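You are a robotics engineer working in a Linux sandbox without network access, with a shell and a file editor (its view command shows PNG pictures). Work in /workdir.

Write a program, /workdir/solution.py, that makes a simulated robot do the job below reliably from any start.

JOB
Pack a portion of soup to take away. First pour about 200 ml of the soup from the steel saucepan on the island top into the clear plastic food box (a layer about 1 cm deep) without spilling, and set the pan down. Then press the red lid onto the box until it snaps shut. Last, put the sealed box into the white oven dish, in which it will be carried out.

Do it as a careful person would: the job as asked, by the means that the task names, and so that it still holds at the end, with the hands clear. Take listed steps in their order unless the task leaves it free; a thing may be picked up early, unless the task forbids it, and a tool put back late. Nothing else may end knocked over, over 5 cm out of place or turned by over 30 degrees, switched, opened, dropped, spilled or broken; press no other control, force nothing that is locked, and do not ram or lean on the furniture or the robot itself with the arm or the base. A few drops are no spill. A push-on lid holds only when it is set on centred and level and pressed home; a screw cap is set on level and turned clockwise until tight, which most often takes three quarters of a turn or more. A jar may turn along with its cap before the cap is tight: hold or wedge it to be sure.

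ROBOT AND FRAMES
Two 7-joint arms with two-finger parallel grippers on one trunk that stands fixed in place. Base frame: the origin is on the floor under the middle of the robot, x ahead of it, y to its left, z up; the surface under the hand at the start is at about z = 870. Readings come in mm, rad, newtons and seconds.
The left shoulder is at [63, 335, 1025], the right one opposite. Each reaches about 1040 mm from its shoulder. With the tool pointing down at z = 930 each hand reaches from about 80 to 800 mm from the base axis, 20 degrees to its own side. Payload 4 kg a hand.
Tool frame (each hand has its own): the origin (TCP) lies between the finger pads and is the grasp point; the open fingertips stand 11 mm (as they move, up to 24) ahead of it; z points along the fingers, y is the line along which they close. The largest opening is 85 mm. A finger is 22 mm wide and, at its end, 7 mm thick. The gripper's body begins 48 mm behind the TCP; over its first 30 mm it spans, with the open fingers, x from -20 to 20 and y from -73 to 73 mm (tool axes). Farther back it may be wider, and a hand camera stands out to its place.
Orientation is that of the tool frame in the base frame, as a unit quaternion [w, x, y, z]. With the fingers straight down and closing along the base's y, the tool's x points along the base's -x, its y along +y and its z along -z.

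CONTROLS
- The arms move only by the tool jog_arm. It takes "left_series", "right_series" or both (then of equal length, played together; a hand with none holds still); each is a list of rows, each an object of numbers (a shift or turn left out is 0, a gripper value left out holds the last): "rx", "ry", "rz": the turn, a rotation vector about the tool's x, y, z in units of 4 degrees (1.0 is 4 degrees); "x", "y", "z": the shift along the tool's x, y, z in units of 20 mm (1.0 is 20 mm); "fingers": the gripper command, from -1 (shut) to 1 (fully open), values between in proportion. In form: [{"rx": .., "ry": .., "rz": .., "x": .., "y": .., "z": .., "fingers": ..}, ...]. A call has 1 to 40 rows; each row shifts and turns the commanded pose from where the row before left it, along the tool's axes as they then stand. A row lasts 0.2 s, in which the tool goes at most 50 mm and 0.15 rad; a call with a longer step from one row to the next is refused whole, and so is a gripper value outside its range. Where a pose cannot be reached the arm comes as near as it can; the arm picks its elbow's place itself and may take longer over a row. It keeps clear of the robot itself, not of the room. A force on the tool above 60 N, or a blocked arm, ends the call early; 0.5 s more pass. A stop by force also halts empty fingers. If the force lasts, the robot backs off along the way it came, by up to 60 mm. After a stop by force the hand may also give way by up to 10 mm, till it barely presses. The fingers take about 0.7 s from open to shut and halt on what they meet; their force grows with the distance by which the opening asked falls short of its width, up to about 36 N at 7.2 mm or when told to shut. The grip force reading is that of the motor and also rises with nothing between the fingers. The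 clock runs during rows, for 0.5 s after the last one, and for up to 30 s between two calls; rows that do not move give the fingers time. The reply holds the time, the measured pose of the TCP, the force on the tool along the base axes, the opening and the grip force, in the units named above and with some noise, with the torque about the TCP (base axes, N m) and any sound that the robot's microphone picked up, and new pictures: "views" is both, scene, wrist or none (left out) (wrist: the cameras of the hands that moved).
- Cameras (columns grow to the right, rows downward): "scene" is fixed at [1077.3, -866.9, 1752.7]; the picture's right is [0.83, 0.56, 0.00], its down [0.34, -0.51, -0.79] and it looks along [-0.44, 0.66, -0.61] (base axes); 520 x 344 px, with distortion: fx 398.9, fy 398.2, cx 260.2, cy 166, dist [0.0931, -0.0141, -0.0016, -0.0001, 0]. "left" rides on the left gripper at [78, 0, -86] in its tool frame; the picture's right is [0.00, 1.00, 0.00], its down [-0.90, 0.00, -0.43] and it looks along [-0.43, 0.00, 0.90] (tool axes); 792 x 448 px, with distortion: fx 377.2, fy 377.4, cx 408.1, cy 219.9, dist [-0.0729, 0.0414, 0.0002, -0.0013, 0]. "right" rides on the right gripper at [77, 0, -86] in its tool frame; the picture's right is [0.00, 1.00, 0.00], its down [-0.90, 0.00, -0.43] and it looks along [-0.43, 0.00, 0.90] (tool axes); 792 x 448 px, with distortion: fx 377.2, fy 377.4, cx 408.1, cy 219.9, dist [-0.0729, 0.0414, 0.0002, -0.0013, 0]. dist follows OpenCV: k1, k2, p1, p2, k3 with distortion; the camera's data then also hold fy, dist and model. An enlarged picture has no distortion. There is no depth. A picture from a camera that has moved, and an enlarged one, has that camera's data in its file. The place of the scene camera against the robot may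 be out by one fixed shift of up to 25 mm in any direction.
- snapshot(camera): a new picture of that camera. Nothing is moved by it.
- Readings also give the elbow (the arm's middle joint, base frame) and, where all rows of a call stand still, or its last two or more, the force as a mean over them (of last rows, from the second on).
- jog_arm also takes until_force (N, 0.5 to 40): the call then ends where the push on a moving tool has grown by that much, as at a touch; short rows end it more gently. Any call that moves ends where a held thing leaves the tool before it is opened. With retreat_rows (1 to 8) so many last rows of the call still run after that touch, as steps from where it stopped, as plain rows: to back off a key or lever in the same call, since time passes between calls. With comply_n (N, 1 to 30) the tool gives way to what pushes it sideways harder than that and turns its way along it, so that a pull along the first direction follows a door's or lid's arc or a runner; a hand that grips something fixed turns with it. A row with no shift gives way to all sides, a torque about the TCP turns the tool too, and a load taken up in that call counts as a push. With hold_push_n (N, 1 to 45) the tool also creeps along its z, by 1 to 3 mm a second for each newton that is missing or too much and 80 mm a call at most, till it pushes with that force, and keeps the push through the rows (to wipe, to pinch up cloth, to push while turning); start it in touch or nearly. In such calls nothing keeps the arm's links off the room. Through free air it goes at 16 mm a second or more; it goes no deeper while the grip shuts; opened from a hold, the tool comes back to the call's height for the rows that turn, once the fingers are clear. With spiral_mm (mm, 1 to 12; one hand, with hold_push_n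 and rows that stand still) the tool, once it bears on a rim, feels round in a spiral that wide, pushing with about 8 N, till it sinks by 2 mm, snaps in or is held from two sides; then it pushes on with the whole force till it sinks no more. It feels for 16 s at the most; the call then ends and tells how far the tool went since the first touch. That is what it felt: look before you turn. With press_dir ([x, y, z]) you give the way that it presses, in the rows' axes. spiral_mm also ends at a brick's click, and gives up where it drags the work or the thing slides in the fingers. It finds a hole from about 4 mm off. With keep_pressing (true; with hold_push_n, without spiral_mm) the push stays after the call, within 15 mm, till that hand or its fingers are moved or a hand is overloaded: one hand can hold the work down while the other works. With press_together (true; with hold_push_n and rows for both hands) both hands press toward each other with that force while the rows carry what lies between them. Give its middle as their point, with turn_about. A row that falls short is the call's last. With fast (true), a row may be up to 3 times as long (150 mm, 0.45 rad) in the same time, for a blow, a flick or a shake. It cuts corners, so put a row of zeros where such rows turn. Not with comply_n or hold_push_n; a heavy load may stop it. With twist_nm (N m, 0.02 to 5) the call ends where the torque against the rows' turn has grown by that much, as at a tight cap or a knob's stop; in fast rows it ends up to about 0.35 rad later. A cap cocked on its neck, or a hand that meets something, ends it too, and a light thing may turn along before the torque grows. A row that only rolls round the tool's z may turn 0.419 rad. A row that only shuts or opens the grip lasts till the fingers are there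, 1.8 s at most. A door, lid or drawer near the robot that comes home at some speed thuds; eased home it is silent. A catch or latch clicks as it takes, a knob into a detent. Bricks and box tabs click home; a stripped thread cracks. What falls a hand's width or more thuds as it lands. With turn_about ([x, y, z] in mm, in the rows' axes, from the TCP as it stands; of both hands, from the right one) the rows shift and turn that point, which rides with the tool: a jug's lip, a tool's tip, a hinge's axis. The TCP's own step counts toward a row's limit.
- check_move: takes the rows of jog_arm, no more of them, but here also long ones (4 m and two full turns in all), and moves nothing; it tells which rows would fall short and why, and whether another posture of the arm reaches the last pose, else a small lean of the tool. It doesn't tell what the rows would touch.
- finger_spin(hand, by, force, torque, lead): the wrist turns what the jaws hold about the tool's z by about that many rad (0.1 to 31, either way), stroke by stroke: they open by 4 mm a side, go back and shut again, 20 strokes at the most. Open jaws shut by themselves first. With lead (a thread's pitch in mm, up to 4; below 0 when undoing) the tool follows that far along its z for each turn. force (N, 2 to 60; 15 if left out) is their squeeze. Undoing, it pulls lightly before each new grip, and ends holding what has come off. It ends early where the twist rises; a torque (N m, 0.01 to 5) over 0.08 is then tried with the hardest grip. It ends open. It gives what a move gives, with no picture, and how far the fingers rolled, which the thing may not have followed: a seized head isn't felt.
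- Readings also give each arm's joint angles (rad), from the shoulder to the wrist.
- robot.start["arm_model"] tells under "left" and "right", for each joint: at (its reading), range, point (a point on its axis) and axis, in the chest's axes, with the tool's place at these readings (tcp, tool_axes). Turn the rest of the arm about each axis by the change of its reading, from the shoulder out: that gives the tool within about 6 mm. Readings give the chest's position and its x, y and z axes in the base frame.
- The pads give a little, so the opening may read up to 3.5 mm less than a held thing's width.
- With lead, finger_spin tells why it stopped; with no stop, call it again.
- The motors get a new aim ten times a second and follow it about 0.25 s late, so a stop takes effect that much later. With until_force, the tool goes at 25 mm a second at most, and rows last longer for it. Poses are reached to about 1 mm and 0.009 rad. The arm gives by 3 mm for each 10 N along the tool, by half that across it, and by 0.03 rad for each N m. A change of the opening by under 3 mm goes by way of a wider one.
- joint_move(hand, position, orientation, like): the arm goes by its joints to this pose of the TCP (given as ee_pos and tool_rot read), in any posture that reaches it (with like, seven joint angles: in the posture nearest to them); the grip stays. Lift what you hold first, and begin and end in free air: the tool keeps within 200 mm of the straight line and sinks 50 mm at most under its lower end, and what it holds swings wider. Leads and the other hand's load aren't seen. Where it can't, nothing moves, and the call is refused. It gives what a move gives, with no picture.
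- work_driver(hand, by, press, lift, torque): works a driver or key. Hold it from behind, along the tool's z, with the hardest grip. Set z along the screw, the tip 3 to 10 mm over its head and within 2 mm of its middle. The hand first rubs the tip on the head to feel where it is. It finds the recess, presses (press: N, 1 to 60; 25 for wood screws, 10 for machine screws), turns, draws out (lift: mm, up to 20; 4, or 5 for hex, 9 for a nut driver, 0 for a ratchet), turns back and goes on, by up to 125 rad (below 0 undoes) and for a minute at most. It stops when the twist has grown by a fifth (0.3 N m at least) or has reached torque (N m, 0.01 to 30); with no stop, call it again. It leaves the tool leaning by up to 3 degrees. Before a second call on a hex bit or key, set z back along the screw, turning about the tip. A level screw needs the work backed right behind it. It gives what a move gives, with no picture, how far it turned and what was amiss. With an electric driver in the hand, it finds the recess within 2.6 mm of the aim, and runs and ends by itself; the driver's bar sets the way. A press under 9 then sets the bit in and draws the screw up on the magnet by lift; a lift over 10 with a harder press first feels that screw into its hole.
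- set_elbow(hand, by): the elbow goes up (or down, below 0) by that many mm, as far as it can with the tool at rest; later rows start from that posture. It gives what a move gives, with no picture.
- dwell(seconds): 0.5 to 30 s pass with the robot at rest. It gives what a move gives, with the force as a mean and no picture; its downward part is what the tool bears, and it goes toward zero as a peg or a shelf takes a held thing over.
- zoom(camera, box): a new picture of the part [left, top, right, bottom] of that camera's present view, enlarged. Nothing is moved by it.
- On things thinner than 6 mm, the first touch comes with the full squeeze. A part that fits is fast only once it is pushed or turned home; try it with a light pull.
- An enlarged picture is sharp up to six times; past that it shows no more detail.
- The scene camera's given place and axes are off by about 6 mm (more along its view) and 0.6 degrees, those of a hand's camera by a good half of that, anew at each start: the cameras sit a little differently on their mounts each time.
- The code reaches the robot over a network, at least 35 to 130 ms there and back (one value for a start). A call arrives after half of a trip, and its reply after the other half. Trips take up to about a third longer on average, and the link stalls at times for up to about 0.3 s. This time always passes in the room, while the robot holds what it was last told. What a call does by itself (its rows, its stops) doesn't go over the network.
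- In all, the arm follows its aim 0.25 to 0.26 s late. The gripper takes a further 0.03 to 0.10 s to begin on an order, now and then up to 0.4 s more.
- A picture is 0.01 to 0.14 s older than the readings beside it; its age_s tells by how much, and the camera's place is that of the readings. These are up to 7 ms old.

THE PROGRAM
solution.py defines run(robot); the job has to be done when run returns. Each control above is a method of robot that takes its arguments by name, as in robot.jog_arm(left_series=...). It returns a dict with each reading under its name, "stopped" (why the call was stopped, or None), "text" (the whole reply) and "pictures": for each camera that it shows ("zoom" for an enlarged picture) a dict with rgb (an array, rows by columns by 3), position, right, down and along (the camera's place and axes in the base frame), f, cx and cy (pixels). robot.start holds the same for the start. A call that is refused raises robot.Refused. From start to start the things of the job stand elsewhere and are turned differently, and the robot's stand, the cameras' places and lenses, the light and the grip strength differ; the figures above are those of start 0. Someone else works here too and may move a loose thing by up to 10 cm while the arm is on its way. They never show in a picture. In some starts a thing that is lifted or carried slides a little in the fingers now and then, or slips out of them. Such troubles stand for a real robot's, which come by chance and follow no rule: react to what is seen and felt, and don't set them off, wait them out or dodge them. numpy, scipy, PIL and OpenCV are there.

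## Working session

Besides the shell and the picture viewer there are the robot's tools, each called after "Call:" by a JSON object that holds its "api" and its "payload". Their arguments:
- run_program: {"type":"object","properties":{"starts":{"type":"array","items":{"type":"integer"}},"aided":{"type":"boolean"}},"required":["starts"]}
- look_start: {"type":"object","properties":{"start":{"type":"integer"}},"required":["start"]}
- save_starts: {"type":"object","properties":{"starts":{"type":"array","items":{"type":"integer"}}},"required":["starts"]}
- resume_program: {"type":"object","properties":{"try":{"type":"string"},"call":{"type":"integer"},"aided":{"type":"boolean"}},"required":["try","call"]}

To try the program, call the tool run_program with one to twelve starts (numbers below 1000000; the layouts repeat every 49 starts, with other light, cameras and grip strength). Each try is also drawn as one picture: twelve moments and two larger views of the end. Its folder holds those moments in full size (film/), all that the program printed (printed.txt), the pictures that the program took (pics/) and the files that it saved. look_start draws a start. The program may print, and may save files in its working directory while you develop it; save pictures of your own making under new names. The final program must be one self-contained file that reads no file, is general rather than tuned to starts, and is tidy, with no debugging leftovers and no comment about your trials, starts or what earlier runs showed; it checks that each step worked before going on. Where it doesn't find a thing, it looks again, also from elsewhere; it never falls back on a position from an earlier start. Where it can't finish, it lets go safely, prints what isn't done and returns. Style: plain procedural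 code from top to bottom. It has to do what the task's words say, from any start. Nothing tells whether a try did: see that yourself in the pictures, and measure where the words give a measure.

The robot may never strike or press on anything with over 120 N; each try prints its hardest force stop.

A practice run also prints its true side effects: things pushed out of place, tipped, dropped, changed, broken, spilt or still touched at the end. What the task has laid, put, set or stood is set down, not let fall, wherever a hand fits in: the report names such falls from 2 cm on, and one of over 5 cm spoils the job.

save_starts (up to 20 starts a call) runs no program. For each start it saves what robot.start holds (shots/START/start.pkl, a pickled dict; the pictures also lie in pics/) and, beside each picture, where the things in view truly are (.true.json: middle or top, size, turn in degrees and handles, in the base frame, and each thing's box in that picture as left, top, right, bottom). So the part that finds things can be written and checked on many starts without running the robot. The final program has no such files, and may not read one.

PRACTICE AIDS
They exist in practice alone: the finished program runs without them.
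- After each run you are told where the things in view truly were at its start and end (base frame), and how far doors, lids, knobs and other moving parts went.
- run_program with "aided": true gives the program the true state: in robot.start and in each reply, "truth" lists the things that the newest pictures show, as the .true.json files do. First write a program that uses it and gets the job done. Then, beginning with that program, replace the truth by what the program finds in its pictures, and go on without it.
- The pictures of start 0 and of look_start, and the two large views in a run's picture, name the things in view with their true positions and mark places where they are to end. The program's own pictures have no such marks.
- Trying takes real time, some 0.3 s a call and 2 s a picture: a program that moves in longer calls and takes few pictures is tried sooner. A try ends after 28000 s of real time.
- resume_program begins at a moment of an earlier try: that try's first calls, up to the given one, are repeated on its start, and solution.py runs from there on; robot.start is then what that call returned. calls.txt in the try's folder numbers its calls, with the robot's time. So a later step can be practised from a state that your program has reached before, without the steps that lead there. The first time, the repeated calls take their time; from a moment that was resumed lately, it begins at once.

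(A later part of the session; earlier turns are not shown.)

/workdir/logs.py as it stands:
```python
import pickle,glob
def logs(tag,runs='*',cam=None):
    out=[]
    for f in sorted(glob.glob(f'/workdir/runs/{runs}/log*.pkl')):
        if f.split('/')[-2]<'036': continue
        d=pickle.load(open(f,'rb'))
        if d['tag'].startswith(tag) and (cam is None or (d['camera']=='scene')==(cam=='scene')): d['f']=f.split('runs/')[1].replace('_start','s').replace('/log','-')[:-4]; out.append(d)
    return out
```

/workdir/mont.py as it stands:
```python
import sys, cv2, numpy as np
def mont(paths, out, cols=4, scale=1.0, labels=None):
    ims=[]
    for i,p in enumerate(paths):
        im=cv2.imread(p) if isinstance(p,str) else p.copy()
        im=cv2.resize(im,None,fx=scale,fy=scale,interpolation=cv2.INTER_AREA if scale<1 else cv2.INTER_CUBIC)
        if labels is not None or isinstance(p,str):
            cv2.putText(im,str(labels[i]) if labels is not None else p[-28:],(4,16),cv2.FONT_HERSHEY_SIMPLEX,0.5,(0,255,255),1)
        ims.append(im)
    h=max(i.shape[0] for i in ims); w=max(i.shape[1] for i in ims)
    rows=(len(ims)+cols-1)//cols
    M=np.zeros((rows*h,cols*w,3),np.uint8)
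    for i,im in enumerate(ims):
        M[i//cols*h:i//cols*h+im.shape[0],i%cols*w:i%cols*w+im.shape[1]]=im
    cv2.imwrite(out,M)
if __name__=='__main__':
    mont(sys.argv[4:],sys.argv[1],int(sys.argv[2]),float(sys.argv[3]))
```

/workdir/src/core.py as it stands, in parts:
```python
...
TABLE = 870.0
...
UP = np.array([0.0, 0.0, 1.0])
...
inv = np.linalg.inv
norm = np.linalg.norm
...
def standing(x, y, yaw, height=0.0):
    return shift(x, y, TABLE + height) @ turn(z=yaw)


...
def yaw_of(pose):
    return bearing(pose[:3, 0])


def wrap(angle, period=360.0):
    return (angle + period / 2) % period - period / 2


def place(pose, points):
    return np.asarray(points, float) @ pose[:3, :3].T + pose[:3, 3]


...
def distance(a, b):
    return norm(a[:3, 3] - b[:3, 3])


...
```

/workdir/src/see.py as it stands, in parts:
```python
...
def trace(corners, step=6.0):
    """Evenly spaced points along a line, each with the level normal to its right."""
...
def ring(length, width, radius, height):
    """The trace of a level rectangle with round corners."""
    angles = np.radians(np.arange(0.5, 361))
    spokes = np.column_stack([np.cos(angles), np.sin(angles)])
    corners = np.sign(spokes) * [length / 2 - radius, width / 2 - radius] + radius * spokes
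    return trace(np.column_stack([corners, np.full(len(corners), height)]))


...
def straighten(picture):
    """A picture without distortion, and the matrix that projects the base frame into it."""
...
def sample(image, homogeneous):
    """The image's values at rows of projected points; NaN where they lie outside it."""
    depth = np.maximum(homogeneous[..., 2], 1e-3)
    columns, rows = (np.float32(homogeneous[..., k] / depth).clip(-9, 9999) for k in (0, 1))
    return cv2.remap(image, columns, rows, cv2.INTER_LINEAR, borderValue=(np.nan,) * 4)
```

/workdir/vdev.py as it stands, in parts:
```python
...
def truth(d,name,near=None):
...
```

View /workdir/view/a.png

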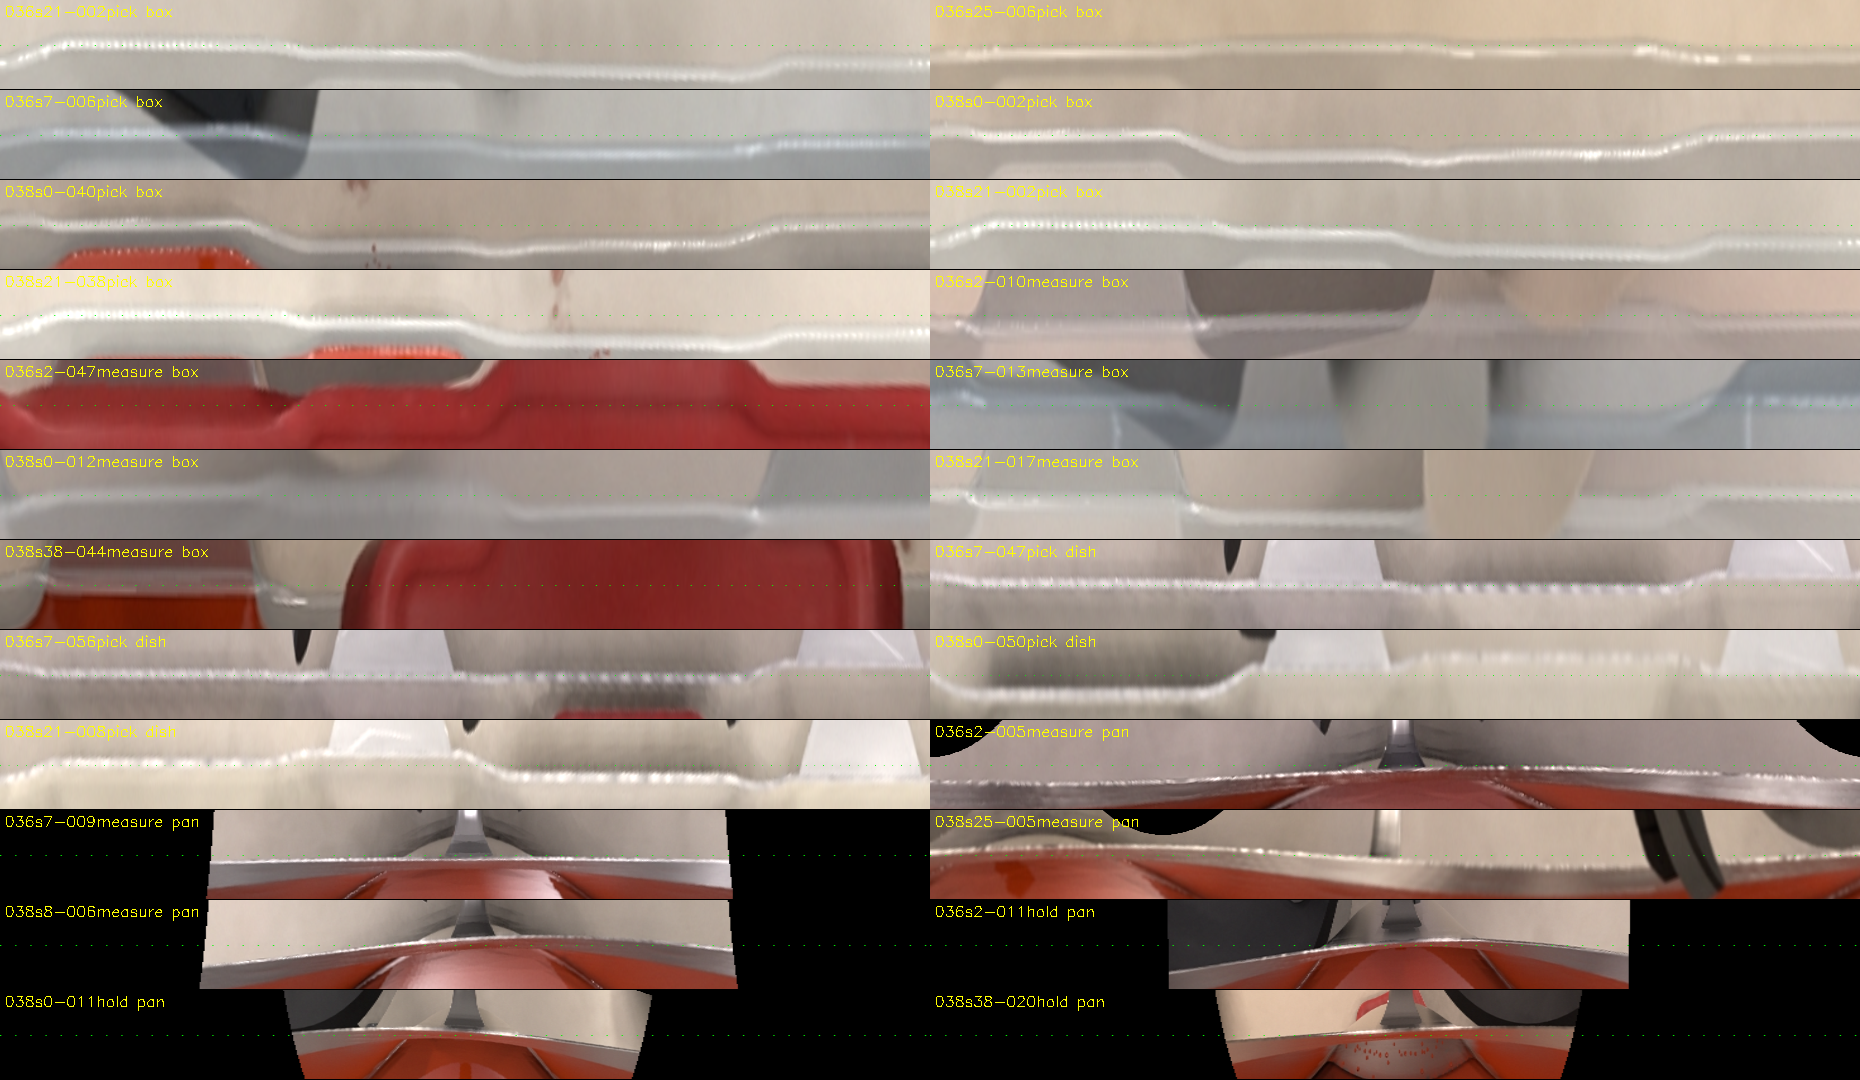

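```bash
cd /workdir && cat >> src/see.py <<'EOF'


PAN_RADIUS, PAN_HEIGHT = 89.0, 97.0
HANDLE = [trace([[-120, 10, 84], [-250, 10, 84]], 4), trace([[-250, -10, 84], [-120, -10, 84]], 4)]
EARS = [trace([[side * x, side * y, 58] for x, y in ((150, -64), (175, -44), (175, 44), (150, 64))]) for side in (1, -1)]
RIM = {"pan": ring(174, 174, 87, 96), "box": ring(170, 150, 23, 61), "dish": ring(292, 216, 31, 60), "lid": ring(185, 165, 28, 10)}
EDGES = {"pan": np.vstack(HANDLE), "box": ring(154, 134, 17, 2), "dish": np.vstack(EARS), "lid": np.zeros((0, 2, 3))}
OUTLINE = {name: np.vstack([RIM[name], EDGES[name]])[:, 0] for name in RIM}


def redness(image):
    red, green, blue = np.moveaxis(image, -1, 0)
    return (red - green) / (red + green + 10)


def layers(view, pose, blur):
    """Log colours and redness, smoothed over about blur mm at the thing's distance."""
    sigma = max(0.6, blur * view["focal"] / norm(pose[:3, 3] - view["eye"]))
    image = cv2.GaussianBlur(view["image"], (0, 0), sigma)
    return np.dstack([np.log(image + 8), redness(image)])


def probe(view, image, poses, lines, offset):
    """The image's values on the lines, outside and inside of them, and ahead and behind along them, for each pose."""
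    normals, tangents = lines[:, 1], np.cross(UP, lines[:, 1])
    points = np.vstack([lines[:, 0] + offset * way for way in (0, normals, -normals, tangents, -tangents)])
    matrices = view["projection"] @ poses
    values = sample(image, points @ matrices[:, :, :3].transpose(0, 2, 1) + matrices[:, None, :, 3])
    return values.reshape(len(poses), 5, len(lines), -1).swapaxes(0, 1)


def evidence(view, image, poses, name, rim, offset):
    """For each pose and each point of the thing's lines, how well the picture bears it out (at most 1)."""
    on, outer, inner, ahead, behind = probe(view, image, poses, rim, offset)
    if name == "lid":
        return np.tanh((inner - outer)[..., 3] / 0.25)
    bright = lambda a, b: (2 * on - a - b)[..., 1:3].mean(-1)
    ridge = np.tanh((bright(outer, inner) - 0.5 * np.abs(bright(ahead, behind))) / 0.12)
    _, outer, inner, ahead, behind = probe(view, image, poses, EDGES[name], offset)
    across, along = norm((outer - inner)[..., :3], axis=-1), norm((ahead - behind)[..., :3], axis=-1)
    return np.hstack([ridge, 0.5 * np.tanh((across - along) / 0.25)])


def poses_of(values):
    poses = np.tile(np.eye(4), (len(values), 1, 1))
    poses[:, :3, :3] = Rotation.from_rotvec(values[:, 3:], degrees=True).as_matrix()
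    poses[:, :3, 3] = values[:, :3]
    return poses


def fit(view, name, pose, spread, pivot=np.eye(4)):
    """The pose near the given one that the picture bears out best, and how well it does.

    spread tells how far it may be off along and about the thing's axes, taken at the pivot.
    """
    rim = RIM[name].copy()
    if name == "lid":
        toward = place(inv(pose), view["eye"]) - rim[:, 0]
        facing = (toward * rim[:, 1]).sum(1) / norm(toward, axis=1)
        rim[:, 0, 2] = np.where(facing > 0, 0, 12)
        rim = rim[(facing < 0.1) | (np.abs(rim[:, 0, 1]) > 35)]
    random = np.random.default_rng(0)
    mean, root = np.zeros(6), np.eye(6)
    for offset in (6.0, 4.0, 2.5):
        image = layers(view, pose, 0.4 * offset)
        for _ in range(4):
            values = mean + random.normal(size=(300, 6)) @ root
            poses = pose @ pivot @ poses_of(values * spread) @ inv(pivot)
            scores = np.nan_to_num(evidence(view, image, poses, name, rim, offset)).mean(1) - 0.002 * (values ** 2).sum(1)
            best = values[np.argsort(-scores)[:30]]
            mean = best.mean(0)
            root = np.linalg.cholesky(np.cov(best.T) * 1.3 + np.eye(6) * 1e-4).T
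        root = np.linalg.cholesky(root.T @ root + np.eye(6) * 0.01).T
    pose = pose @ pivot @ poses_of(mean[None] * spread)[0] @ inv(pivot)
    support = evidence(view, image, pose[None], name, rim, offset)[0]
    return pose, np.nansum(support) / max(np.isfinite(support).sum(), 0.4 * len(support))


def candidates(view, name, height, centre, span):
    """Level poses at that height over the table whose outline matches the picture's edges, the best first."""
    cell = 3.0
    steps = np.arange(-span, span, cell)
    lines = np.vstack([RIM[name], EDGES[name]]) if name != "box" else RIM[name]
    plane = standing(*centre, 0, height + RIM[name][0, 0, 2])
    grid = np.dstack([*np.meshgrid(steps, steps), np.zeros((len(steps),) * 2), np.ones((len(steps),) * 2)])
    top = sample(layers(view, plane, 1.2), grid @ (view["projection"] @ plane).T)
    top = top[..., 3:] if name == "lid" else top[..., :3]
    slope = np.nan_to_num(np.gradient(top, axis=1) + 1j * np.gradient(top, axis=0))
    real, imaginary, power = (cv2.GaussianBlur(np.float32(part.sum(2)), (0, 0), 1.2)
                              for part in ((slope ** 2).real, (slope ** 2).imag, np.abs(slope) ** 2))
    floor = 0.03 ** 2 if name == "lid" else 0.02 ** 2
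    real, imaginary = real / (power + floor), imaginary / (power + floor)
    reach = int(norm(lines[:, 0, :2], axis=1).max() / cell) + 2
    yaws = np.arange(0, 360 if name == "pan" else 180, 5)
    scores = []
    for yaw in yaws:
        points, normals = ((lines[:, k, 0] + 1j * lines[:, k, 1]) * np.exp(1j * np.radians(yaw)) for k in (0, 1))
        kernel = np.zeros((2 * reach + 1,) * 2, complex)
        np.add.at(kernel, (np.rint(points.imag / cell + reach).astype(int), np.rint(points.real / cell + reach).astype(int)),
                  normals ** 2 / len(lines))
        scores.append(sum(cv2.filter2D(part, -1, np.float32(weights), borderType=cv2.BORDER_CONSTANT)
                          for part, weights in ((real, kernel.real), (imaginary, kernel.imag))))
    best, turned = np.max(scores, axis=0), np.argmax(scores, axis=0)
    rows, columns = np.nonzero((best == cv2.dilate(best, np.ones((5, 5)))) & (best > 0.15))
    return [(standing(centre[0] + steps[c], centre[1] + steps[r], yaws[turned[r, c]], height), best[r, c])
            for r, c in sorted(zip(rows, columns), key=lambda peak: -best[peak])]
EOF
cat > v1.py <<'EOF'
exec(open('vdev.py').read())
def err(p,t,name):
    e=inv(t)@p; return f"{(p-t)[:3,3]} yaw {wrap(yaw_of(e),360 if name=='pan' else 180):.1f}"
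for name in sys.argv[1:]:
  for d in logs('pick '+name,'*','hand'):
    if d['guess'] is None: continue
    v=straighten(d['pic']); t=truth(d,name); t0=time.time()
    c=candidates(v,name,t[2,3]-TABLE,t[:2,3],330); t1=time.time()
    out=f"{d['f']} {name} "
    for p,s in c[:3]:
        p2,q=fit(v,name,p,[4,4,0,0,0,3] if name!='lid' else [4,4,4,3,3,3]); out+=f"| {s:.2f} q{q:.2f} {err(p2,t,name) if distance(p2,t)<20 else '-'} "
    print(out,f'{t1-t0:.1f} {time.time()-t1:.1f}')
EOF
OMP_NUM_THREADS=1 python3 v1.py box pan dish lid
```

```text
036s2-002 box | 0.84 q0.63 [ 2.2 -2.2  0. ] yaw -0.7 | 0.58 q0.22 - | 0.58 q0.17 -  1.0 0.7
036s2-035 box | 0.81 q0.64 [ 1.8 -2.3  0. ] yaw -0.6 | 0.59 q0.23 - | 0.57 q0.16 -  0.9 0.8
036s21-002 box | 0.89 q0.42 [-1.7  4.4  0. ] yaw 0.5 | 0.57 q0.13 - | 0.54 q0.11 -  1.0 0.7
036s25-002 box | 0.86 q0.58 [ 0.8 -1.7  0. ] yaw -0.4 | 0.49 q0.17 - | 0.44 q0.19 -  0.9 0.7
036s25-006 box | 0.85 q0.58 [ 0.7 -1.8  0. ] yaw -0.4 | 0.49 q0.17 - | 0.43 q0.20 -  0.9 0.7
036s7-002 box | 0.81 q0.60 [-3.1  1.3  0. ] yaw -0.1 | 0.73 q0.33 - | 0.47 q0.16 -  0.9 0.7
036s7-006 box | 0.81 q0.60 [-2.8  1.2  0. ] yaw -0.0 | 0.73 q0.35 - | 0.48 q0.14 -  1.1 0.8
036s7-040 box | 0.86 q0.63 [-2.7  1.   0. ] yaw -0.1 | 0.73 q0.34 - | 0.47 q0.17 -  0.9 0.8
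038s0-002 box | 0.92 q0.65 [-3.   3.5  0. ] yaw -0.6 | 0.87 q0.32 - | 0.52 q0.13 -  1.0 0.7
038s0-035 box | 0.93 q0.65 [-3.5  3.5  0. ] yaw -0.6 | 0.84 q0.31 - | 0.43 q0.15 -  0.9 0.6
038s0-040 box | 0.93 q0.66 [-3.5  3.6  0. ] yaw -0.7 | 0.71 q0.30 - | 0.42 q0.17 -  0.9 0.8
038s16-002 box | 0.91 q0.60 [4.  1.6 0. ] yaw 0.4 | 0.70 q0.22 [  2.2 -11.9   0. ] yaw -89.5 | 0.70 q0.10 -  1.0 0.7
038s21-002 box | 0.89 q0.44 [-1.7  4.4  0. ] yaw 0.5 | 0.57 q0.13 - | 0.55 q0.11 -  0.9 0.7
038s21-010 box | 0.89 q0.44 [-1.6  4.4  0. ] yaw 0.2 | 0.52 q0.11 - | 0.52 q0.10 -  1.0 0.7
038s21-038 box | 0.91 q0.49 [-1.8  4.5  0. ] yaw 0.1 | 0.58 q0.12 - | 0.55 q0.10 -  1.0 1.0
038s21-040 box | 0.91 q0.49 [-1.7  4.4  0. ] yaw 0.1 | 0.58 q0.14 - | 0.54 q0.13 -  1.3 0.9
038s21-042 box | 0.90 q0.49 [-1.8  4.5  0. ] yaw 0.1 | 0.57 q0.13 - | 0.56 q0.14 -  1.0 0.7
038s21-044 box | 0.90 q0.49 [-1.7  4.3  0. ] yaw 0.1 | 0.58 q0.14 - | 0.56 q0.16 -  1.0 0.8
038s21-046 box | 0.90 q0.50 [-1.4  4.4  0. ] yaw 0.1 | 0.58 q0.12 - | 0.55 q0.13 -  1.0 0.7
038s21-048 box | 0.90 q0.49 [-1.6  4.4  0. ] yaw 0.1 | 0.57 q0.14 - | 0.56 q0.13 -  1.0 0.8
038s25-002 box | 0.86 q0.57 [ 0.8 -1.9  0. ] yaw -0.5 | 0.49 q0.17 - | 0.43 q0.20 -  1.0 0.8
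038s25-006 box | 0.85 q0.58 [ 0.6 -1.7  0. ] yaw -0.4 | 0.49 q0.17 - | 0.43 q0.20 -  1.1 0.8
038s38-002 box | 0.89 q0.65 [-2.  -1.5  0. ] yaw 0.0 | 0.72 q0.32 - | 0.44 q0.16 -  1.2 0.9
038s38-006 box | 0.90 q0.64 [-1.6 -1.5  0. ] yaw -0.0 | 0.71 q0.34 - | 0.44 q0.17 -  1.1 0.8
038s38-041 box | 0.91 q0.66 [-1.5 -1.5  0. ] yaw 0.1 | 0.71 q0.32 - | 0.45 q0.16 -  1.1 0.7
038s8-002 box | 0.93 q0.64 [ 0.9 -3.1  0. ] yaw -0.2 | 0.91 q0.36 - | 0.57 q0.18 -  1.0 0.7
038s8-033 box | 0.91 q0.36 - | 0.91 q0.67 [ 1.3 -2.9  0. ] yaw -0.2 | 0.60 q0.19 -  1.0 0.9
036s2-004 pan | 0.85 q0.68 [ 1.6 -1.6  0. ] yaw 0.4 | 0.84 q0.68 [ 1.6 -1.6  0. ] yaw 0.4 | 0.50 q0.18 -  2.5 0.5
036s21-004 pan | 0.80 q0.62 [2.7 4.6 0. ] yaw 1.1 | 0.46 q0.16 - | 0.46 q0.18 -  2.5 0.6
036s25-004 pan | 0.93 q0.51 [-3.6  0.1  0. ] yaw -0.6 | 0.92 q0.51 [-3.6 -0.2  0. ] yaw -0.5 | 0.41 q0.17 -  2.5 0.6
036s25-007 pan | 0.93 q0.55 [-4.5 -2.   0. ] yaw -1.1 | 0.86 q0.27 [-14.2   5.4   0. ] yaw -4.2 | 0.43 q0.11 -  2.5 0.6
036s7-004 pan | 0.80 q0.35 [-0.7  2.3  0. ] yaw -1.9 | 0.50 q0.24 - | 0.47 q0.14 -  2.6 0.6
036s7-007 pan | 0.92 q0.43 [2.5 3.6 0. ] yaw 0.8 | 0.50 q0.20 - | 0.46 q0.26 -  2.8 0.7
038s0-004 pan | 0.84 q0.62 [-0.3  5.8  0. ] yaw 0.9 | 0.83 q0.62 [-0.3  5.8  0. ] yaw 0.9 | 0.51 q0.13 -  2.7 0.6
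038s16-004 pan | 0.89 q0.38 [3.  7.1 0. ] yaw 2.9 | 0.46 q0.20 - | 0.43 q0.28 -  2.5 0.6
038s21-004 pan | 0.80 q0.63 [2.3 4.4 0. ] yaw 1.0 | 0.46 q0.17 - | 0.45 q0.20 -  2.7 0.6
038s21-011 pan | 0.81 q0.61 [2.9 4.6 0. ] yaw 0.6 | 0.45 q0.18 - | 0.45 q0.20 -  2.9 0.8
038s25-004 pan | 0.93 q0.53 [-1.4  1.8  0. ] yaw -1.2 | 0.41 q0.17 - | 0.41 q0.18 -  2.7 0.6
038s25-007 pan | 0.93 q0.52 [-4.5 -1.   0. ] yaw -1.5 | 0.42 q0.14 - | 0.41 q0.11 -  2.7 0.6
038s38-004 pan | 0.87 q0.35 [0.2 1.3 0. ] yaw 0.5 | 0.57 q0.21 - | 0.54 q0.21 -  2.6 0.6
038s38-007 pan | 0.90 q0.43 [-2.6 -4.6  0. ] yaw -1.0 | 0.58 q0.19 - | 0.55 q0.17 -  2.6 0.6
038s8-004 pan | 0.86 q0.48 [-0.9 -2.2  0. ] yaw 1.4 | 0.45 q0.25 - | 0.44 q0.21 -  2.9 0.6
036s7-047 dish | 0.86 q0.57 [-0.8  1.   0. ] yaw 0.1 | 0.63 q0.35 - | 0.43 q0.29 -  1.2 0.8
036s7-050 dish | 0.85 q0.55 [-0.9  1.2  0. ] yaw -0.1 | 0.62 q0.34 - | 0.44 q0.26 -  1.2 0.8
036s7-056 dish | 0.85 q0.59 [-0.6  0.7  0. ] yaw 0.3 | 0.63 q0.34 - | 0.46 q0.47 -  1.1 0.7
038s0-047 dish | 0.82 q0.42 [ 5.9 -2.5  0. ] yaw -0.1 | 0.50 q0.42 [ 6.1 -2.3  0. ] yaw -0.1 | 0.47 q0.06 -  1.1 0.8
038s0-050 dish | 0.83 q0.44 [ 5.9 -2.4  0. ] yaw 0.0 | 0.51 q0.29 [12.8  6.3  0. ] yaw -0.1 | 0.47 q0.06 -  1.2 0.8
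038s0-056 dish | 0.84 q0.50 [ 7.2 -3.   0. ] yaw -0.0 | 0.55 q0.37 - | 0.54 q0.41 -  1.1 0.8
038s21-008 dish | 0.79 q0.54 [2.8 4.5 0. ] yaw 0.1 | 0.43 q0.26 - | 0.39 q0.11 -  1.1 0.8
038s38-048 dish | 0.82 q0.50 [ 1.5 -0.4  0. ] yaw -0.5 | 0.52 q0.33 - | 0.50 q0.09 -  1.2 0.8
038s38-051 dish | 0.82 q0.49 [ 1.8 -0.7  0. ] yaw -0.6 | 0.52 q0.34 - | 0.50 q0.08 -  1.1 0.8
038s38-057 dish | 0.82 q0.51 [ 1.5 -0.6  0. ] yaw -0.6 | 0.62 q0.38 - | 0.48 q0.38 -  1.1 0.9
038s8-040 dish | 0.72 q0.41 [ 0.7 -1.5  0. ] yaw -0.4 | 0.53 q0.20 - | 0.52 q0.27 -  1.1 0.7
038s8-046 dish | 0.79 q0.57 [ 1.2 -1.6  0. ] yaw -0.5 | 0.58 q0.37 - | 0.53 q0.32 [ 6.2 17.2  0. ] yaw -0.7  1.1 0.7
036s2-034 lid | 0.90 q0.81 [-2.9 -0.   1.9] yaw -0.1 | 0.20 q0.04 - | 0.19 q0.04 -  0.9 0.3
036s2-040 lid | 0.89 q0.83 [ 3.4 -0.7 -2.2] yaw -0.8 | 0.19 q0.04 - | 0.19 q0.01 -  0.9 0.4
036s2-044 lid | 0.88 q0.83 [ 3.3 -1.2 -2.6] yaw -0.3 | 0.19 q0.00 - | 0.19 q0.00 -  0.9 0.4
036s2-048 lid | 0.88 q0.83 [ 3.7 -1.8 -2.2] yaw 0.2 | 0.19 q0.05 - | 0.18 q0.02 -  0.9 0.3
036s2-052 lid | 0.88 q0.84 [ 3.5 -1.1 -1.8] yaw -0.4 | 0.19 q-0.00 - | 0.19 q0.03 -  1.0 0.3
036s2-056 lid | 0.89 q0.84 [ 3.5 -1.6 -2.4] yaw 0.4 | 0.19 q0.05 - | 0.19 q-0.00 -  0.9 0.3
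036s7-039 lid | 0.89 q0.79 [-3.1 -0.8  2.7] yaw -0.0 | 0.39 q0.37 - | 0.36 q0.39 -  0.9 0.3
036s7-045 lid | 0.89 q0.81 [-3.4  1.4  1.9] yaw 0.0 | 0.20 q-0.01 - | 0.19 q0.03 -  0.9 0.3
036s7-049 lid | 0.90 q0.81 [-3.4  1.3  2.6] yaw 0.4 | 0.19 q0.04 - | 0.19 q0.02 -  0.9 0.3
036s7-055 lid | 0.88 q0.83 [1.4 1.5 3.1] yaw 0.0 | 0.20 q-0.00 - | 0.19 q0.04 -  0.9 0.3
038s0-034 lid | 0.90 q0.80 [ 4.5 -4.1  1.9] yaw -0.1 | 0.29 q0.60 - | 0.28 q0.59 -  0.9 0.3
038s0-039 lid | 0.89 q0.80 [ 4.7 -3.3  1.9] yaw -0.0 | 0.26 q0.57 - | 0.24 q0.04 -  0.9 0.3
038s0-045 lid | 0.88 q0.83 [-2.2  4.6  0.3] yaw -0.1 | 0.19 q0.01 - | 0.19 q0.02 -  1.1 0.3
038s0-049 lid | 0.89 q0.83 [-3.5  4.8  0.4] yaw 0.1 | 0.19 q0.04 - | 0.19 q0.01 -  0.9 0.3
038s0-055 lid | 0.91 q0.85 [ 5.1 -4.3  1.8] yaw -0.4 | 0.21 q0.02 - | 0.20 q0.08 -  0.9 0.3
038s21-006 lid | 0.90 q0.82 [ 3.3  4.  -1. ] yaw 0.2 | 0.20 q0.05 - | 0.19 q0.03 -  0.9 0.4
038s21-037 lid | 0.90 q0.82 [ 3.3  4.1 -1.3] yaw 0.3 | 0.20 q0.05 - | 0.19 q-0.00 -  1.0 0.4
038s21-039 lid | 0.90 q0.82 [ 3.3  4.4 -1.2] yaw 0.3 | 0.20 q0.05 - | 0.19 q0.03 -  1.0 0.4
038s21-041 lid | 0.90 q0.82 [ 3.2  4.  -1.1] yaw 0.3 | 0.20 q0.04 - | 0.19 q0.03 -  1.0 0.4
038s21-043 lid | 0.90 q0.82 [ 3.4  4.3 -1.3] yaw 0.3 | 0.20 q0.04 - | 0.19 q0.04 -  1.0 0.4
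038s21-045 lid | 0.90 q0.82 [ 3.2  4.2 -1.1] yaw 0.3 | 0.20 q0.05 - | 0.19 q0.03 -  1.1 0.4
038s21-047 lid | 0.90 q0.82 [ 3.2  4.2 -1.2] yaw 0.3 | 0.20 q0.04 - | 0.19 q0.03 -  0.9 0.4
038s38-040 lid | 0.89 q0.81 [-1.  -2.2  4.4] yaw -0.4 | 0.46 q0.40 - | 0.44 q0.36 -  1.0 0.7
038s38-046 lid | 0.91 q0.84 [-1.3 -0.8  3.5] yaw -0.1 | 0.20 q0.04 - | 0.20 q0.02 -  1.2 0.4
038s38-050 lid | 0.89 q0.83 [-1.1 -1.5  3. ] yaw -0.3 | 0.19 q0.04 - | 0.19 q0.05 -  1.0 0.4
038s38-056 lid | 0.90 q0.85 [-0.5 -1.9  2.6] yaw -0.1 | 0.20 q0.06 - | 0.20 q0.05 -  1.0 0.4
038s8-032 lid | 0.90 q0.82 [ 1.6 -2.4 -2.3] yaw -0.2 | 0.29 q0.33 - | 0.29 q0.34 -  1.1 0.4
038s8-038 lid | 0.92 q0.86 [ 2.2 -1.8  1.2] yaw -0.1 | 0.20 q0.07 - | 0.20 q0.00 -  1.0 0.5
038s8-045 lid | 0.90 q0.85 [ 3.6 -2.8 -2.8] yaw 0.2 | 0.26 q0.05 - | 0.26 q0.07 -  1.0 0.4
```

```bash
cd /workdir && ls && wc -l src/*.py && cat src/core.py src/see0.py src/aid0.py
```

```text
__pycache__
build.sh
build0.sh
e1.py
e10.py
e11.py
e12.py
e13.py
e14.py
e2.py
e3.py
e4.py
e5.py
e6.py
e7.py
e8.py
e9.py
kin0.py
last.sh
lib0.py
logs.py
mont.py
pics
plantest.py
pourlog.py
runs
shots
solution.py
src
start0
tab.py
v1.py
vdev.py
view
vt.py
   54 src/aid0.py
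  244 src/core.py
  584 src/job.py
  399 src/job_v1.py
  151 src/see.py
   20 src/see0.py
   15 src/t1.py
 1467 total
"""Pours a portion of soup into the food box, snaps the lid on and puts the box into the oven dish.

Lengths are in mm, forces in N and turns in degrees, but joint angles in rad. A pose is a 4x4
matrix. The pose of a thing lies in the middle of its underside, with x along its long side;
the pan's x points from the handle to the lip.
"""
import re

import cv2
import numpy as np
from scipy.optimize import least_squares
from scipy.spatial.distance import cdist
from scipy.spatial.transform import Rotation

TABLE = 870.0
HANDS = ("left", "right")
OTHER = {"left": "right", "right": "left"}
UP = np.array([0.0, 0.0, 1.0])
DOWN = np.diag([-1.0, 1.0, -1.0, 1.0])    # fingers straight down, closing along y
NOW = {"sealed": False}                   # the latest readings, and what the lid's sounds have told
SEEN = {}                                 # where each thing was last seen
FOOTING = []                              # all the spots where things have stood
inv = np.linalg.inv
norm = np.linalg.norm


# ---------------------------------------------------------------- poses

def shift(x=0.0, y=0.0, z=0.0):
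    pose = np.eye(4)
    pose[:3, 3] = x, y, z
    return pose


def turn(x=0.0, y=0.0, z=0.0):
    pose = np.eye(4)
    pose[:3, :3] = Rotation.from_rotvec(np.radians([x, y, z])).as_matrix()
    return pose


def standing(x, y, yaw, height=0.0):
    return shift(x, y, TABLE + height) @ turn(z=yaw)


def bearing(vector):
    return np.degrees(np.arctan2(vector[1], vector[0]))


def yaw_of(pose):
    return bearing(pose[:3, 0])


def wrap(angle, period=360.0):
    return (angle + period / 2) % period - period / 2


def place(pose, points):
    return np.asarray(points, float) @ pose[:3, :3].T + pose[:3, 3]


def rotation_between(a, b):
    return Rotation.from_matrix(a[:3, :3].T @ b[:3, :3]).as_rotvec(degrees=True)


def distance(a, b):
    return norm(a[:3, 3] - b[:3, 3])


def alike(a, b, length, angle):
    return distance(a, b) < length and norm(rotation_between(a, b)) < angle


def glide(a, b, steps):
    """Evenly spaced poses that lead from a (left out) to b."""
    way, rotation = b[:3, 3] - a[:3, 3], rotation_between(a, b)
    return [shift(*way * k / steps) @ a @ turn(*rotation * k / steps) for k in range(1, steps + 1)]


# ---------------------------------------------------------------- reach

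def shoulder(hand):
    return np.add(NOW["arm_model"][hand]["point"][1], NOW["chest position"])


def forward(hand, joints):
    """Tool position and axes, and the joints' points and axes, for rows of joint angles."""
    model = NOW["arm_model"][hand]
    axes = np.tile(np.eye(3), (len(joints), 1, 1))
    origin = np.tile(NOW["chest position"], (len(joints), 1))
    points, hinges = [], []
    for axis, point, angle in zip(model["axis"], np.array(model["point"]), (joints - model["at"]).T):
        axis = np.array(axis) / norm(axis)
        points.append(axes @ point + origin)
        hinges.append(axes @ axis)
        cross, angle = np.cross(np.eye(3), axis), angle[:, None, None]
        axes = axes @ (np.eye(3) + np.sin(angle) * cross + (1 - np.cos(angle)) * (cross @ cross))
        origin = points[-1] - axes @ point
    return (axes @ model["tcp"] + origin, axes @ np.transpose(model["tool_axes"]),
            np.stack(points, 1), np.stack(hinges, 1))


def inverse(hand, poses, joints, rounds):
    """Joint angles for the poses, and how much ease is left in each posture (below 0: out of reach)."""
    low, high = np.transpose(NOW["arm_model"][hand]["range"])
    for k in range(rounds):
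        tool, axes, points, hinges = forward(hand, joints)
        twist = Rotation.from_matrix(poses[:, :3, :3] @ axes.transpose(0, 2, 1)).as_rotvec()
        error = np.hstack([(poses[:, :3, 3] - tool) / 300, twist])[..., None]
        effect = np.concatenate([np.cross(hinges, tool[:, None] - points) / 300, hinges], 2)
        jacobian = effect.transpose(0, 2, 1)
        margin = np.minimum(joints - low, high - joints)
        relax = 0.15 * np.sign((low + high) / 2 - joints) * np.clip(0.6 - margin, 0, 1) * (k < rounds - 5)
        step = relax + (effect @ np.linalg.solve(jacobian @ effect + 0.002 * np.eye(6),
                                                 error - jacobian @ relax[..., None]))[..., 0]
        joints = np.clip(joints + step / np.maximum(1, 2 * np.abs(step).max(1, keepdims=True)), low, high)
    elbow, wrist = points[:, 3], points[:, 5]
    post = (shoulder("left") + shoulder("right"))[:2] / 2
    room = np.min([elbow[:, 2] - TABLE - 150, wrist[:, 2] - TABLE - 110, norm(elbow[:, :2] - post, axis=1) - 130,
                   norm(wrist[:, :2] - post, axis=1) - 170, norm(tool[:, :2] - post, axis=1) - 190], axis=0)
    ease = np.minimum(margin.min(1), room / 100)
    return joints, np.where(norm(error[..., 0], axis=1) < 0.01, ease, -1.0)


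def rate_paths(hand, paths, least=0.08):
    """A score for each path of tool poses, and the posture to begin it in. With less ease than least it is -inf."""
    paths, present = np.array(paths), np.array(NOW[hand + "_joint angles"])
    seeds = np.array([[0, 0.4, 0, 1.5, roll, bend, spin] for spin in (-2, 0, 2)
                      for roll, bend in ((0, 1.2), (0, -0.8), (1.5, 1.0), (-1.5, 1.0))])
    seeds = np.tile(np.vstack([seeds, present]), (len(paths), 1, 1))
    tool = forward(hand, seeds[0, :1])[0][0]
    wrists = paths[:, :, :3, 3] - 310 * paths[:, :, :3, 2] - shoulder(hand)
    seeds[:, :-1, 0] = np.radians(wrap(bearing(tool - shoulder(hand)) - bearing(wrists[:, 0].T)))[:, None]
    chains, joints = np.repeat(paths, seeds.shape[1], axis=0), seeds.reshape(-1, 7)
    ease = np.repeat((735 - norm(wrists, axis=2).max(1)) / 100, seeds.shape[1])
    for k in range(paths.shape[1]):
        alive = ease > least
        if alive.any():
            joints[alive], left = inverse(hand, chains[alive, k], joints[alive], 12 if k else 30)
            ease[alive] = np.minimum(ease[alive], left)
        if k == 0:
            first = joints.copy()
    score = np.where(ease > least, 1 + 2 * np.minimum(ease, 0.4) - 0.025 * np.abs(first - present).sum(1), -np.inf)
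    score, first = score.reshape(len(paths), -1), first.reshape(len(paths), -1, 7)
    return score.max(1), first[np.arange(len(paths)), score.argmax(1)]


def best_path(hands, paths, costs, least=0.08):
    """The hand, number and first posture of the best path, or None where none can be followed."""
    best, top = None, -np.inf
    for hand in hands:
        scores, postures = rate_paths(hand, paths, least)
        scores = scores - np.asarray(costs)
        if scores.max() > top:
            best, top = (hand, int(scores.argmax()), postures[scores.argmax()]), scores.max()
    return best


# ---------------------------------------------------------------- motion

def note(reply):
    for hand in HANDS:
        NOW.pop(hand + "_mean force", None)
    NOW.update(reply)
    for sound in re.findall("snap|pop", str(reply.get("heard"))):
        NOW["sealed"] = sound == "snap"
    return reply


def tool_pose(hand):
    w, x, y, z = NOW[hand + "_tool_rot"]
    pose = shift(*NOW[hand + "_ee_pos"])
    pose[:3, :3] = Rotation.from_quat([x, y, z, w]).as_matrix()
    return pose


def opening(hand):
    return NOW[hand + "_gripper_width"]


def rows_along(start, poses, step, angle):
    rows = []
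    for goal in poses:
        steps = int(max(distance(start, goal) / step, norm(rotation_between(start, goal)) / angle)) + 1
        for pose in glide(start, goal, steps):
            values = [*(inv(start) @ pose)[:3, 3] / 20, *rotation_between(start, pose) / 4]
            rows.append(dict(zip(("x", "y", "z", "rx", "ry", "rz"), map(float, values))))
            start = pose
    return rows


def move(robot, hand, poses, step=35.0, angle=6.0, start=None, rest=1, **options):
    """Moves the tool through the poses, by at most step and angle a row. True if nothing stopped it."""
    rows = rows_along(tool_pose(hand) if start is None else start, poses, step, angle) + [{}] * rest
    for first in range(0, len(rows), 40):
        if note(robot.jog_arm(**{hand + "_series": rows[first:first + 40]}, **options))["stopped"]:
            return False
    return True


def rise(robot, hand, height):
    """Takes the tool straight up to that height over the table, if it is lower."""
    pose = tool_pose(hand)
    if pose[2, 3] < TABLE + height - 5:
        move(robot, hand, [shift(z=TABLE + height - pose[2, 3]) @ pose], rest=0)


def touch_down(robot, hand, depth, force):
    """Lowers the tool till the push on it has grown by that force. True if it did."""
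    goal = shift(z=-depth) @ tool_pose(hand)
    return not move(robot, hand, [goal], step=2.0, rest=0, until_force=float(force))


def set_fingers(robot, hand, width):
    note(robot.jog_arm(**{hand + "_series": [{"fingers": width / 42.5 - 1}]}))
    return opening(hand)


def load(robot, hand, seconds):
    """The weight that the hand bears."""
    return -note(robot.dwell(seconds=seconds))[hand + "_mean force"][2]


def swing(robot, hand, pose, joints=None):
    """Takes an empty hand through free air to a pose high over the table. True if it got there."""
    rise(robot, hand, 200)
    if joints is None:
        found = best_path([hand], [[pose]], [0])
        if found is None:
            return False
        joints = found[2]
    x, y, z, w = Rotation.from_matrix(pose[:3, :3]).as_quat().tolist()
    try:
        note(robot.joint_move(hand=hand, position=pose[:3, 3].tolist(), orientation=[w, x, y, z], like=joints.tolist()))
    except robot.Refused as e:
        DBG(f"refused {hand} {str(e)[:150]}")
        return False
    return alike(tool_pose(hand), pose, 15, 5)


def park(robot, hand):
    """Puts a hand aside, where it hides nothing and is out of the other's way."""
    x, y, _ = shoulder(hand)
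    pose = shift(x + 200, y + np.sign(y) * 260, TABLE + 330) @ turn(z=180) @ DOWN
    return alike(tool_pose(hand), pose, 30, 10) or swing(robot, hand, pose)

PAN_RADIUS, PAN_HEIGHT = 89.0, 97.0
LID_SIZE = (185.0, 165.0)
BOX_SIZE = (177.0, 157.0, 61.0)
LID_PANEL = 13.2
LID_SEAT = 52.0
DISH_FLOOR = 5.0
POUR_CLEARANCE = 80.0
CARRY_TILT = 12.0
WEIGH_TILT = 24.0
PORTION = 2.06
BOX_CARRY = 112.0
def camera_pose(picture):
    pose = shift(*picture["position"])
    pose[:3, :3] = np.column_stack([picture["right"], picture["down"], picture["along"]])
    return pose
def loop(a,b,r,z,n=64):
    t=np.linspace(0,2*np.pi,n,endpoint=False); c,s=np.cos(t),np.sin(t); k=1/np.maximum(abs(c)/a,abs(s)/b) if r<min(a,b) else a
    return np.stack([k*c,k*s,0*t+z],1)
OUTLINE={'pan':np.vstack([loop(89,89,89,97),[[-x,0,88] for x in range(100,260,15)]]),'dish':np.vstack([loop(147,109,30,60),loop(175,55,10,58)]),'box':loop(88,78,24,61),'lid':loop(92,82,27,15)}

import pickle
LOG=[]
np.set_printoptions(precision=1, suppress=True, linewidth=200)
def DBG(s):
    if not s.startswith('   tilt'): print(f"{NOW['time']:.0f}s",s)
TN={'pan':'saucepan','box':'food box','lid':'lid','dish':'oven dish','sealed box':'lid'}
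TRUTH={}
def grab(robot,camera,tag,guess=None):
    r=robot.snapshot(camera=camera)
    for t in r.get('truth') or []: TRUTH[t['name']]=t
    LOG.append(dict(tag=tag,camera=camera,pic=r['pictures'][camera],truth=dict(TRUTH),seen=[t['name'] for t in r.get('truth') or []],guess=guess,now={k:v for k,v in NOW.items() if k not in('pictures','truth','text')}))
    pickle.dump(LOG[-1],open(f'log{len(LOG):03d}.pkl','wb'))
def true_pose(name,near=None):
    t=TRUTH[TN[name]]; c=np.array(t['centre'])
    if name=='pan':
        v=np.array(t['handles'][0])-c; u=v[:2]/norm(v[:2]); yaw=bearing(-u)
        if t['tilt']<1: yaw=t['yaw']+180; tilt=0
        else: tilt=np.degrees(np.arctan2(v[2],norm(v[:2])))-18.2
        return shift(*c)@turn(z=yaw)@turn(y=tilt)@shift(83,0,-48.5)
    yaw=t['yaw']+180
    if near is not None: yaw=yaw_of(near)+wrap(yaw-yaw_of(near),180)
    if name in('lid','sealed box'):
        tilt=turn(y=-3.7 if abs(wrap(yaw-t['yaw']))>90 else 3.7) if c[2]<890 and t['tilt']>2 else np.eye(4)
        return shift(*c)@turn(z=yaw)@tilt@shift(z=-8.5)
    return standing(c[0],c[1],yaw)
def pick_out(robot,camera,name,near=None):
    grab(robot,camera,'pick '+name,near)
    if 'lid' not in TRUTH: TRUTH['lid']=[t for t in robot.start['truth'] if t['name']=='lid'][0]
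    if name=='lid' and 'lid' not in LOG[-1]['seen'] and TRUTH['lid']['centre'][2]>900:
        b=TRUTH['food box']; TRUTH['lid']=dict(TRUTH['lid'],centre=np.add(b['centre'],[0,0,29]),yaw=b['yaw']); LOG[-1]['truth']=dict(TRUTH); pickle.dump(LOG[-1],open(f'log{len(LOG):03d}.pkl','wb'))
    return [true_pose(name,near)]
def measure(robot,camera,name,guess,held=False):
    grab(robot,camera,('held ' if held else 'measure ')+name,guess)
    if held: return guess
    return true_pose(name,guess)
def in_hand(robot,hand,name,hold):
    grab(robot,hand,'hold '+name,hold)
    if name=='lid':
        t=TRUTH['lid']; g=tool_pose(hand)@hold; DBG(f"   lid tilt {t['tilt']} off {(inv(g)@true_pose('lid',g))[:3,3]} boxtilt {TRUTH['food box']['tilt']}")
        return hold
    h=inv(tool_pose(hand))@true_pose('pan')
    a=np.degrees(np.arctan2(h[0,0],h[2,0]))
    if abs(a-NOW.get('rel',0))>1.2: DBG(f"   rel pitch {a:.1f} w {opening(hand)} g {NOW[hand+'_finger_force']}"); NOW['rel']=a
    return h
def resumed(robot):
    s=pickle.load(open('/workdir/shots/0/start.pkl','rb')); note(s)
    NOW["mounts"] = {hand: inv(tool_pose(hand)) @ camera_pose(s["pictures"][hand]) for hand in HANDS}
    note(robot.start); note(robot.dwell(seconds=0.5))
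_note=note
def note(reply):
    _note(reply)
    if reply.get('heard'): DBG(f"HEARD {reply['heard']}")
    return reply
```

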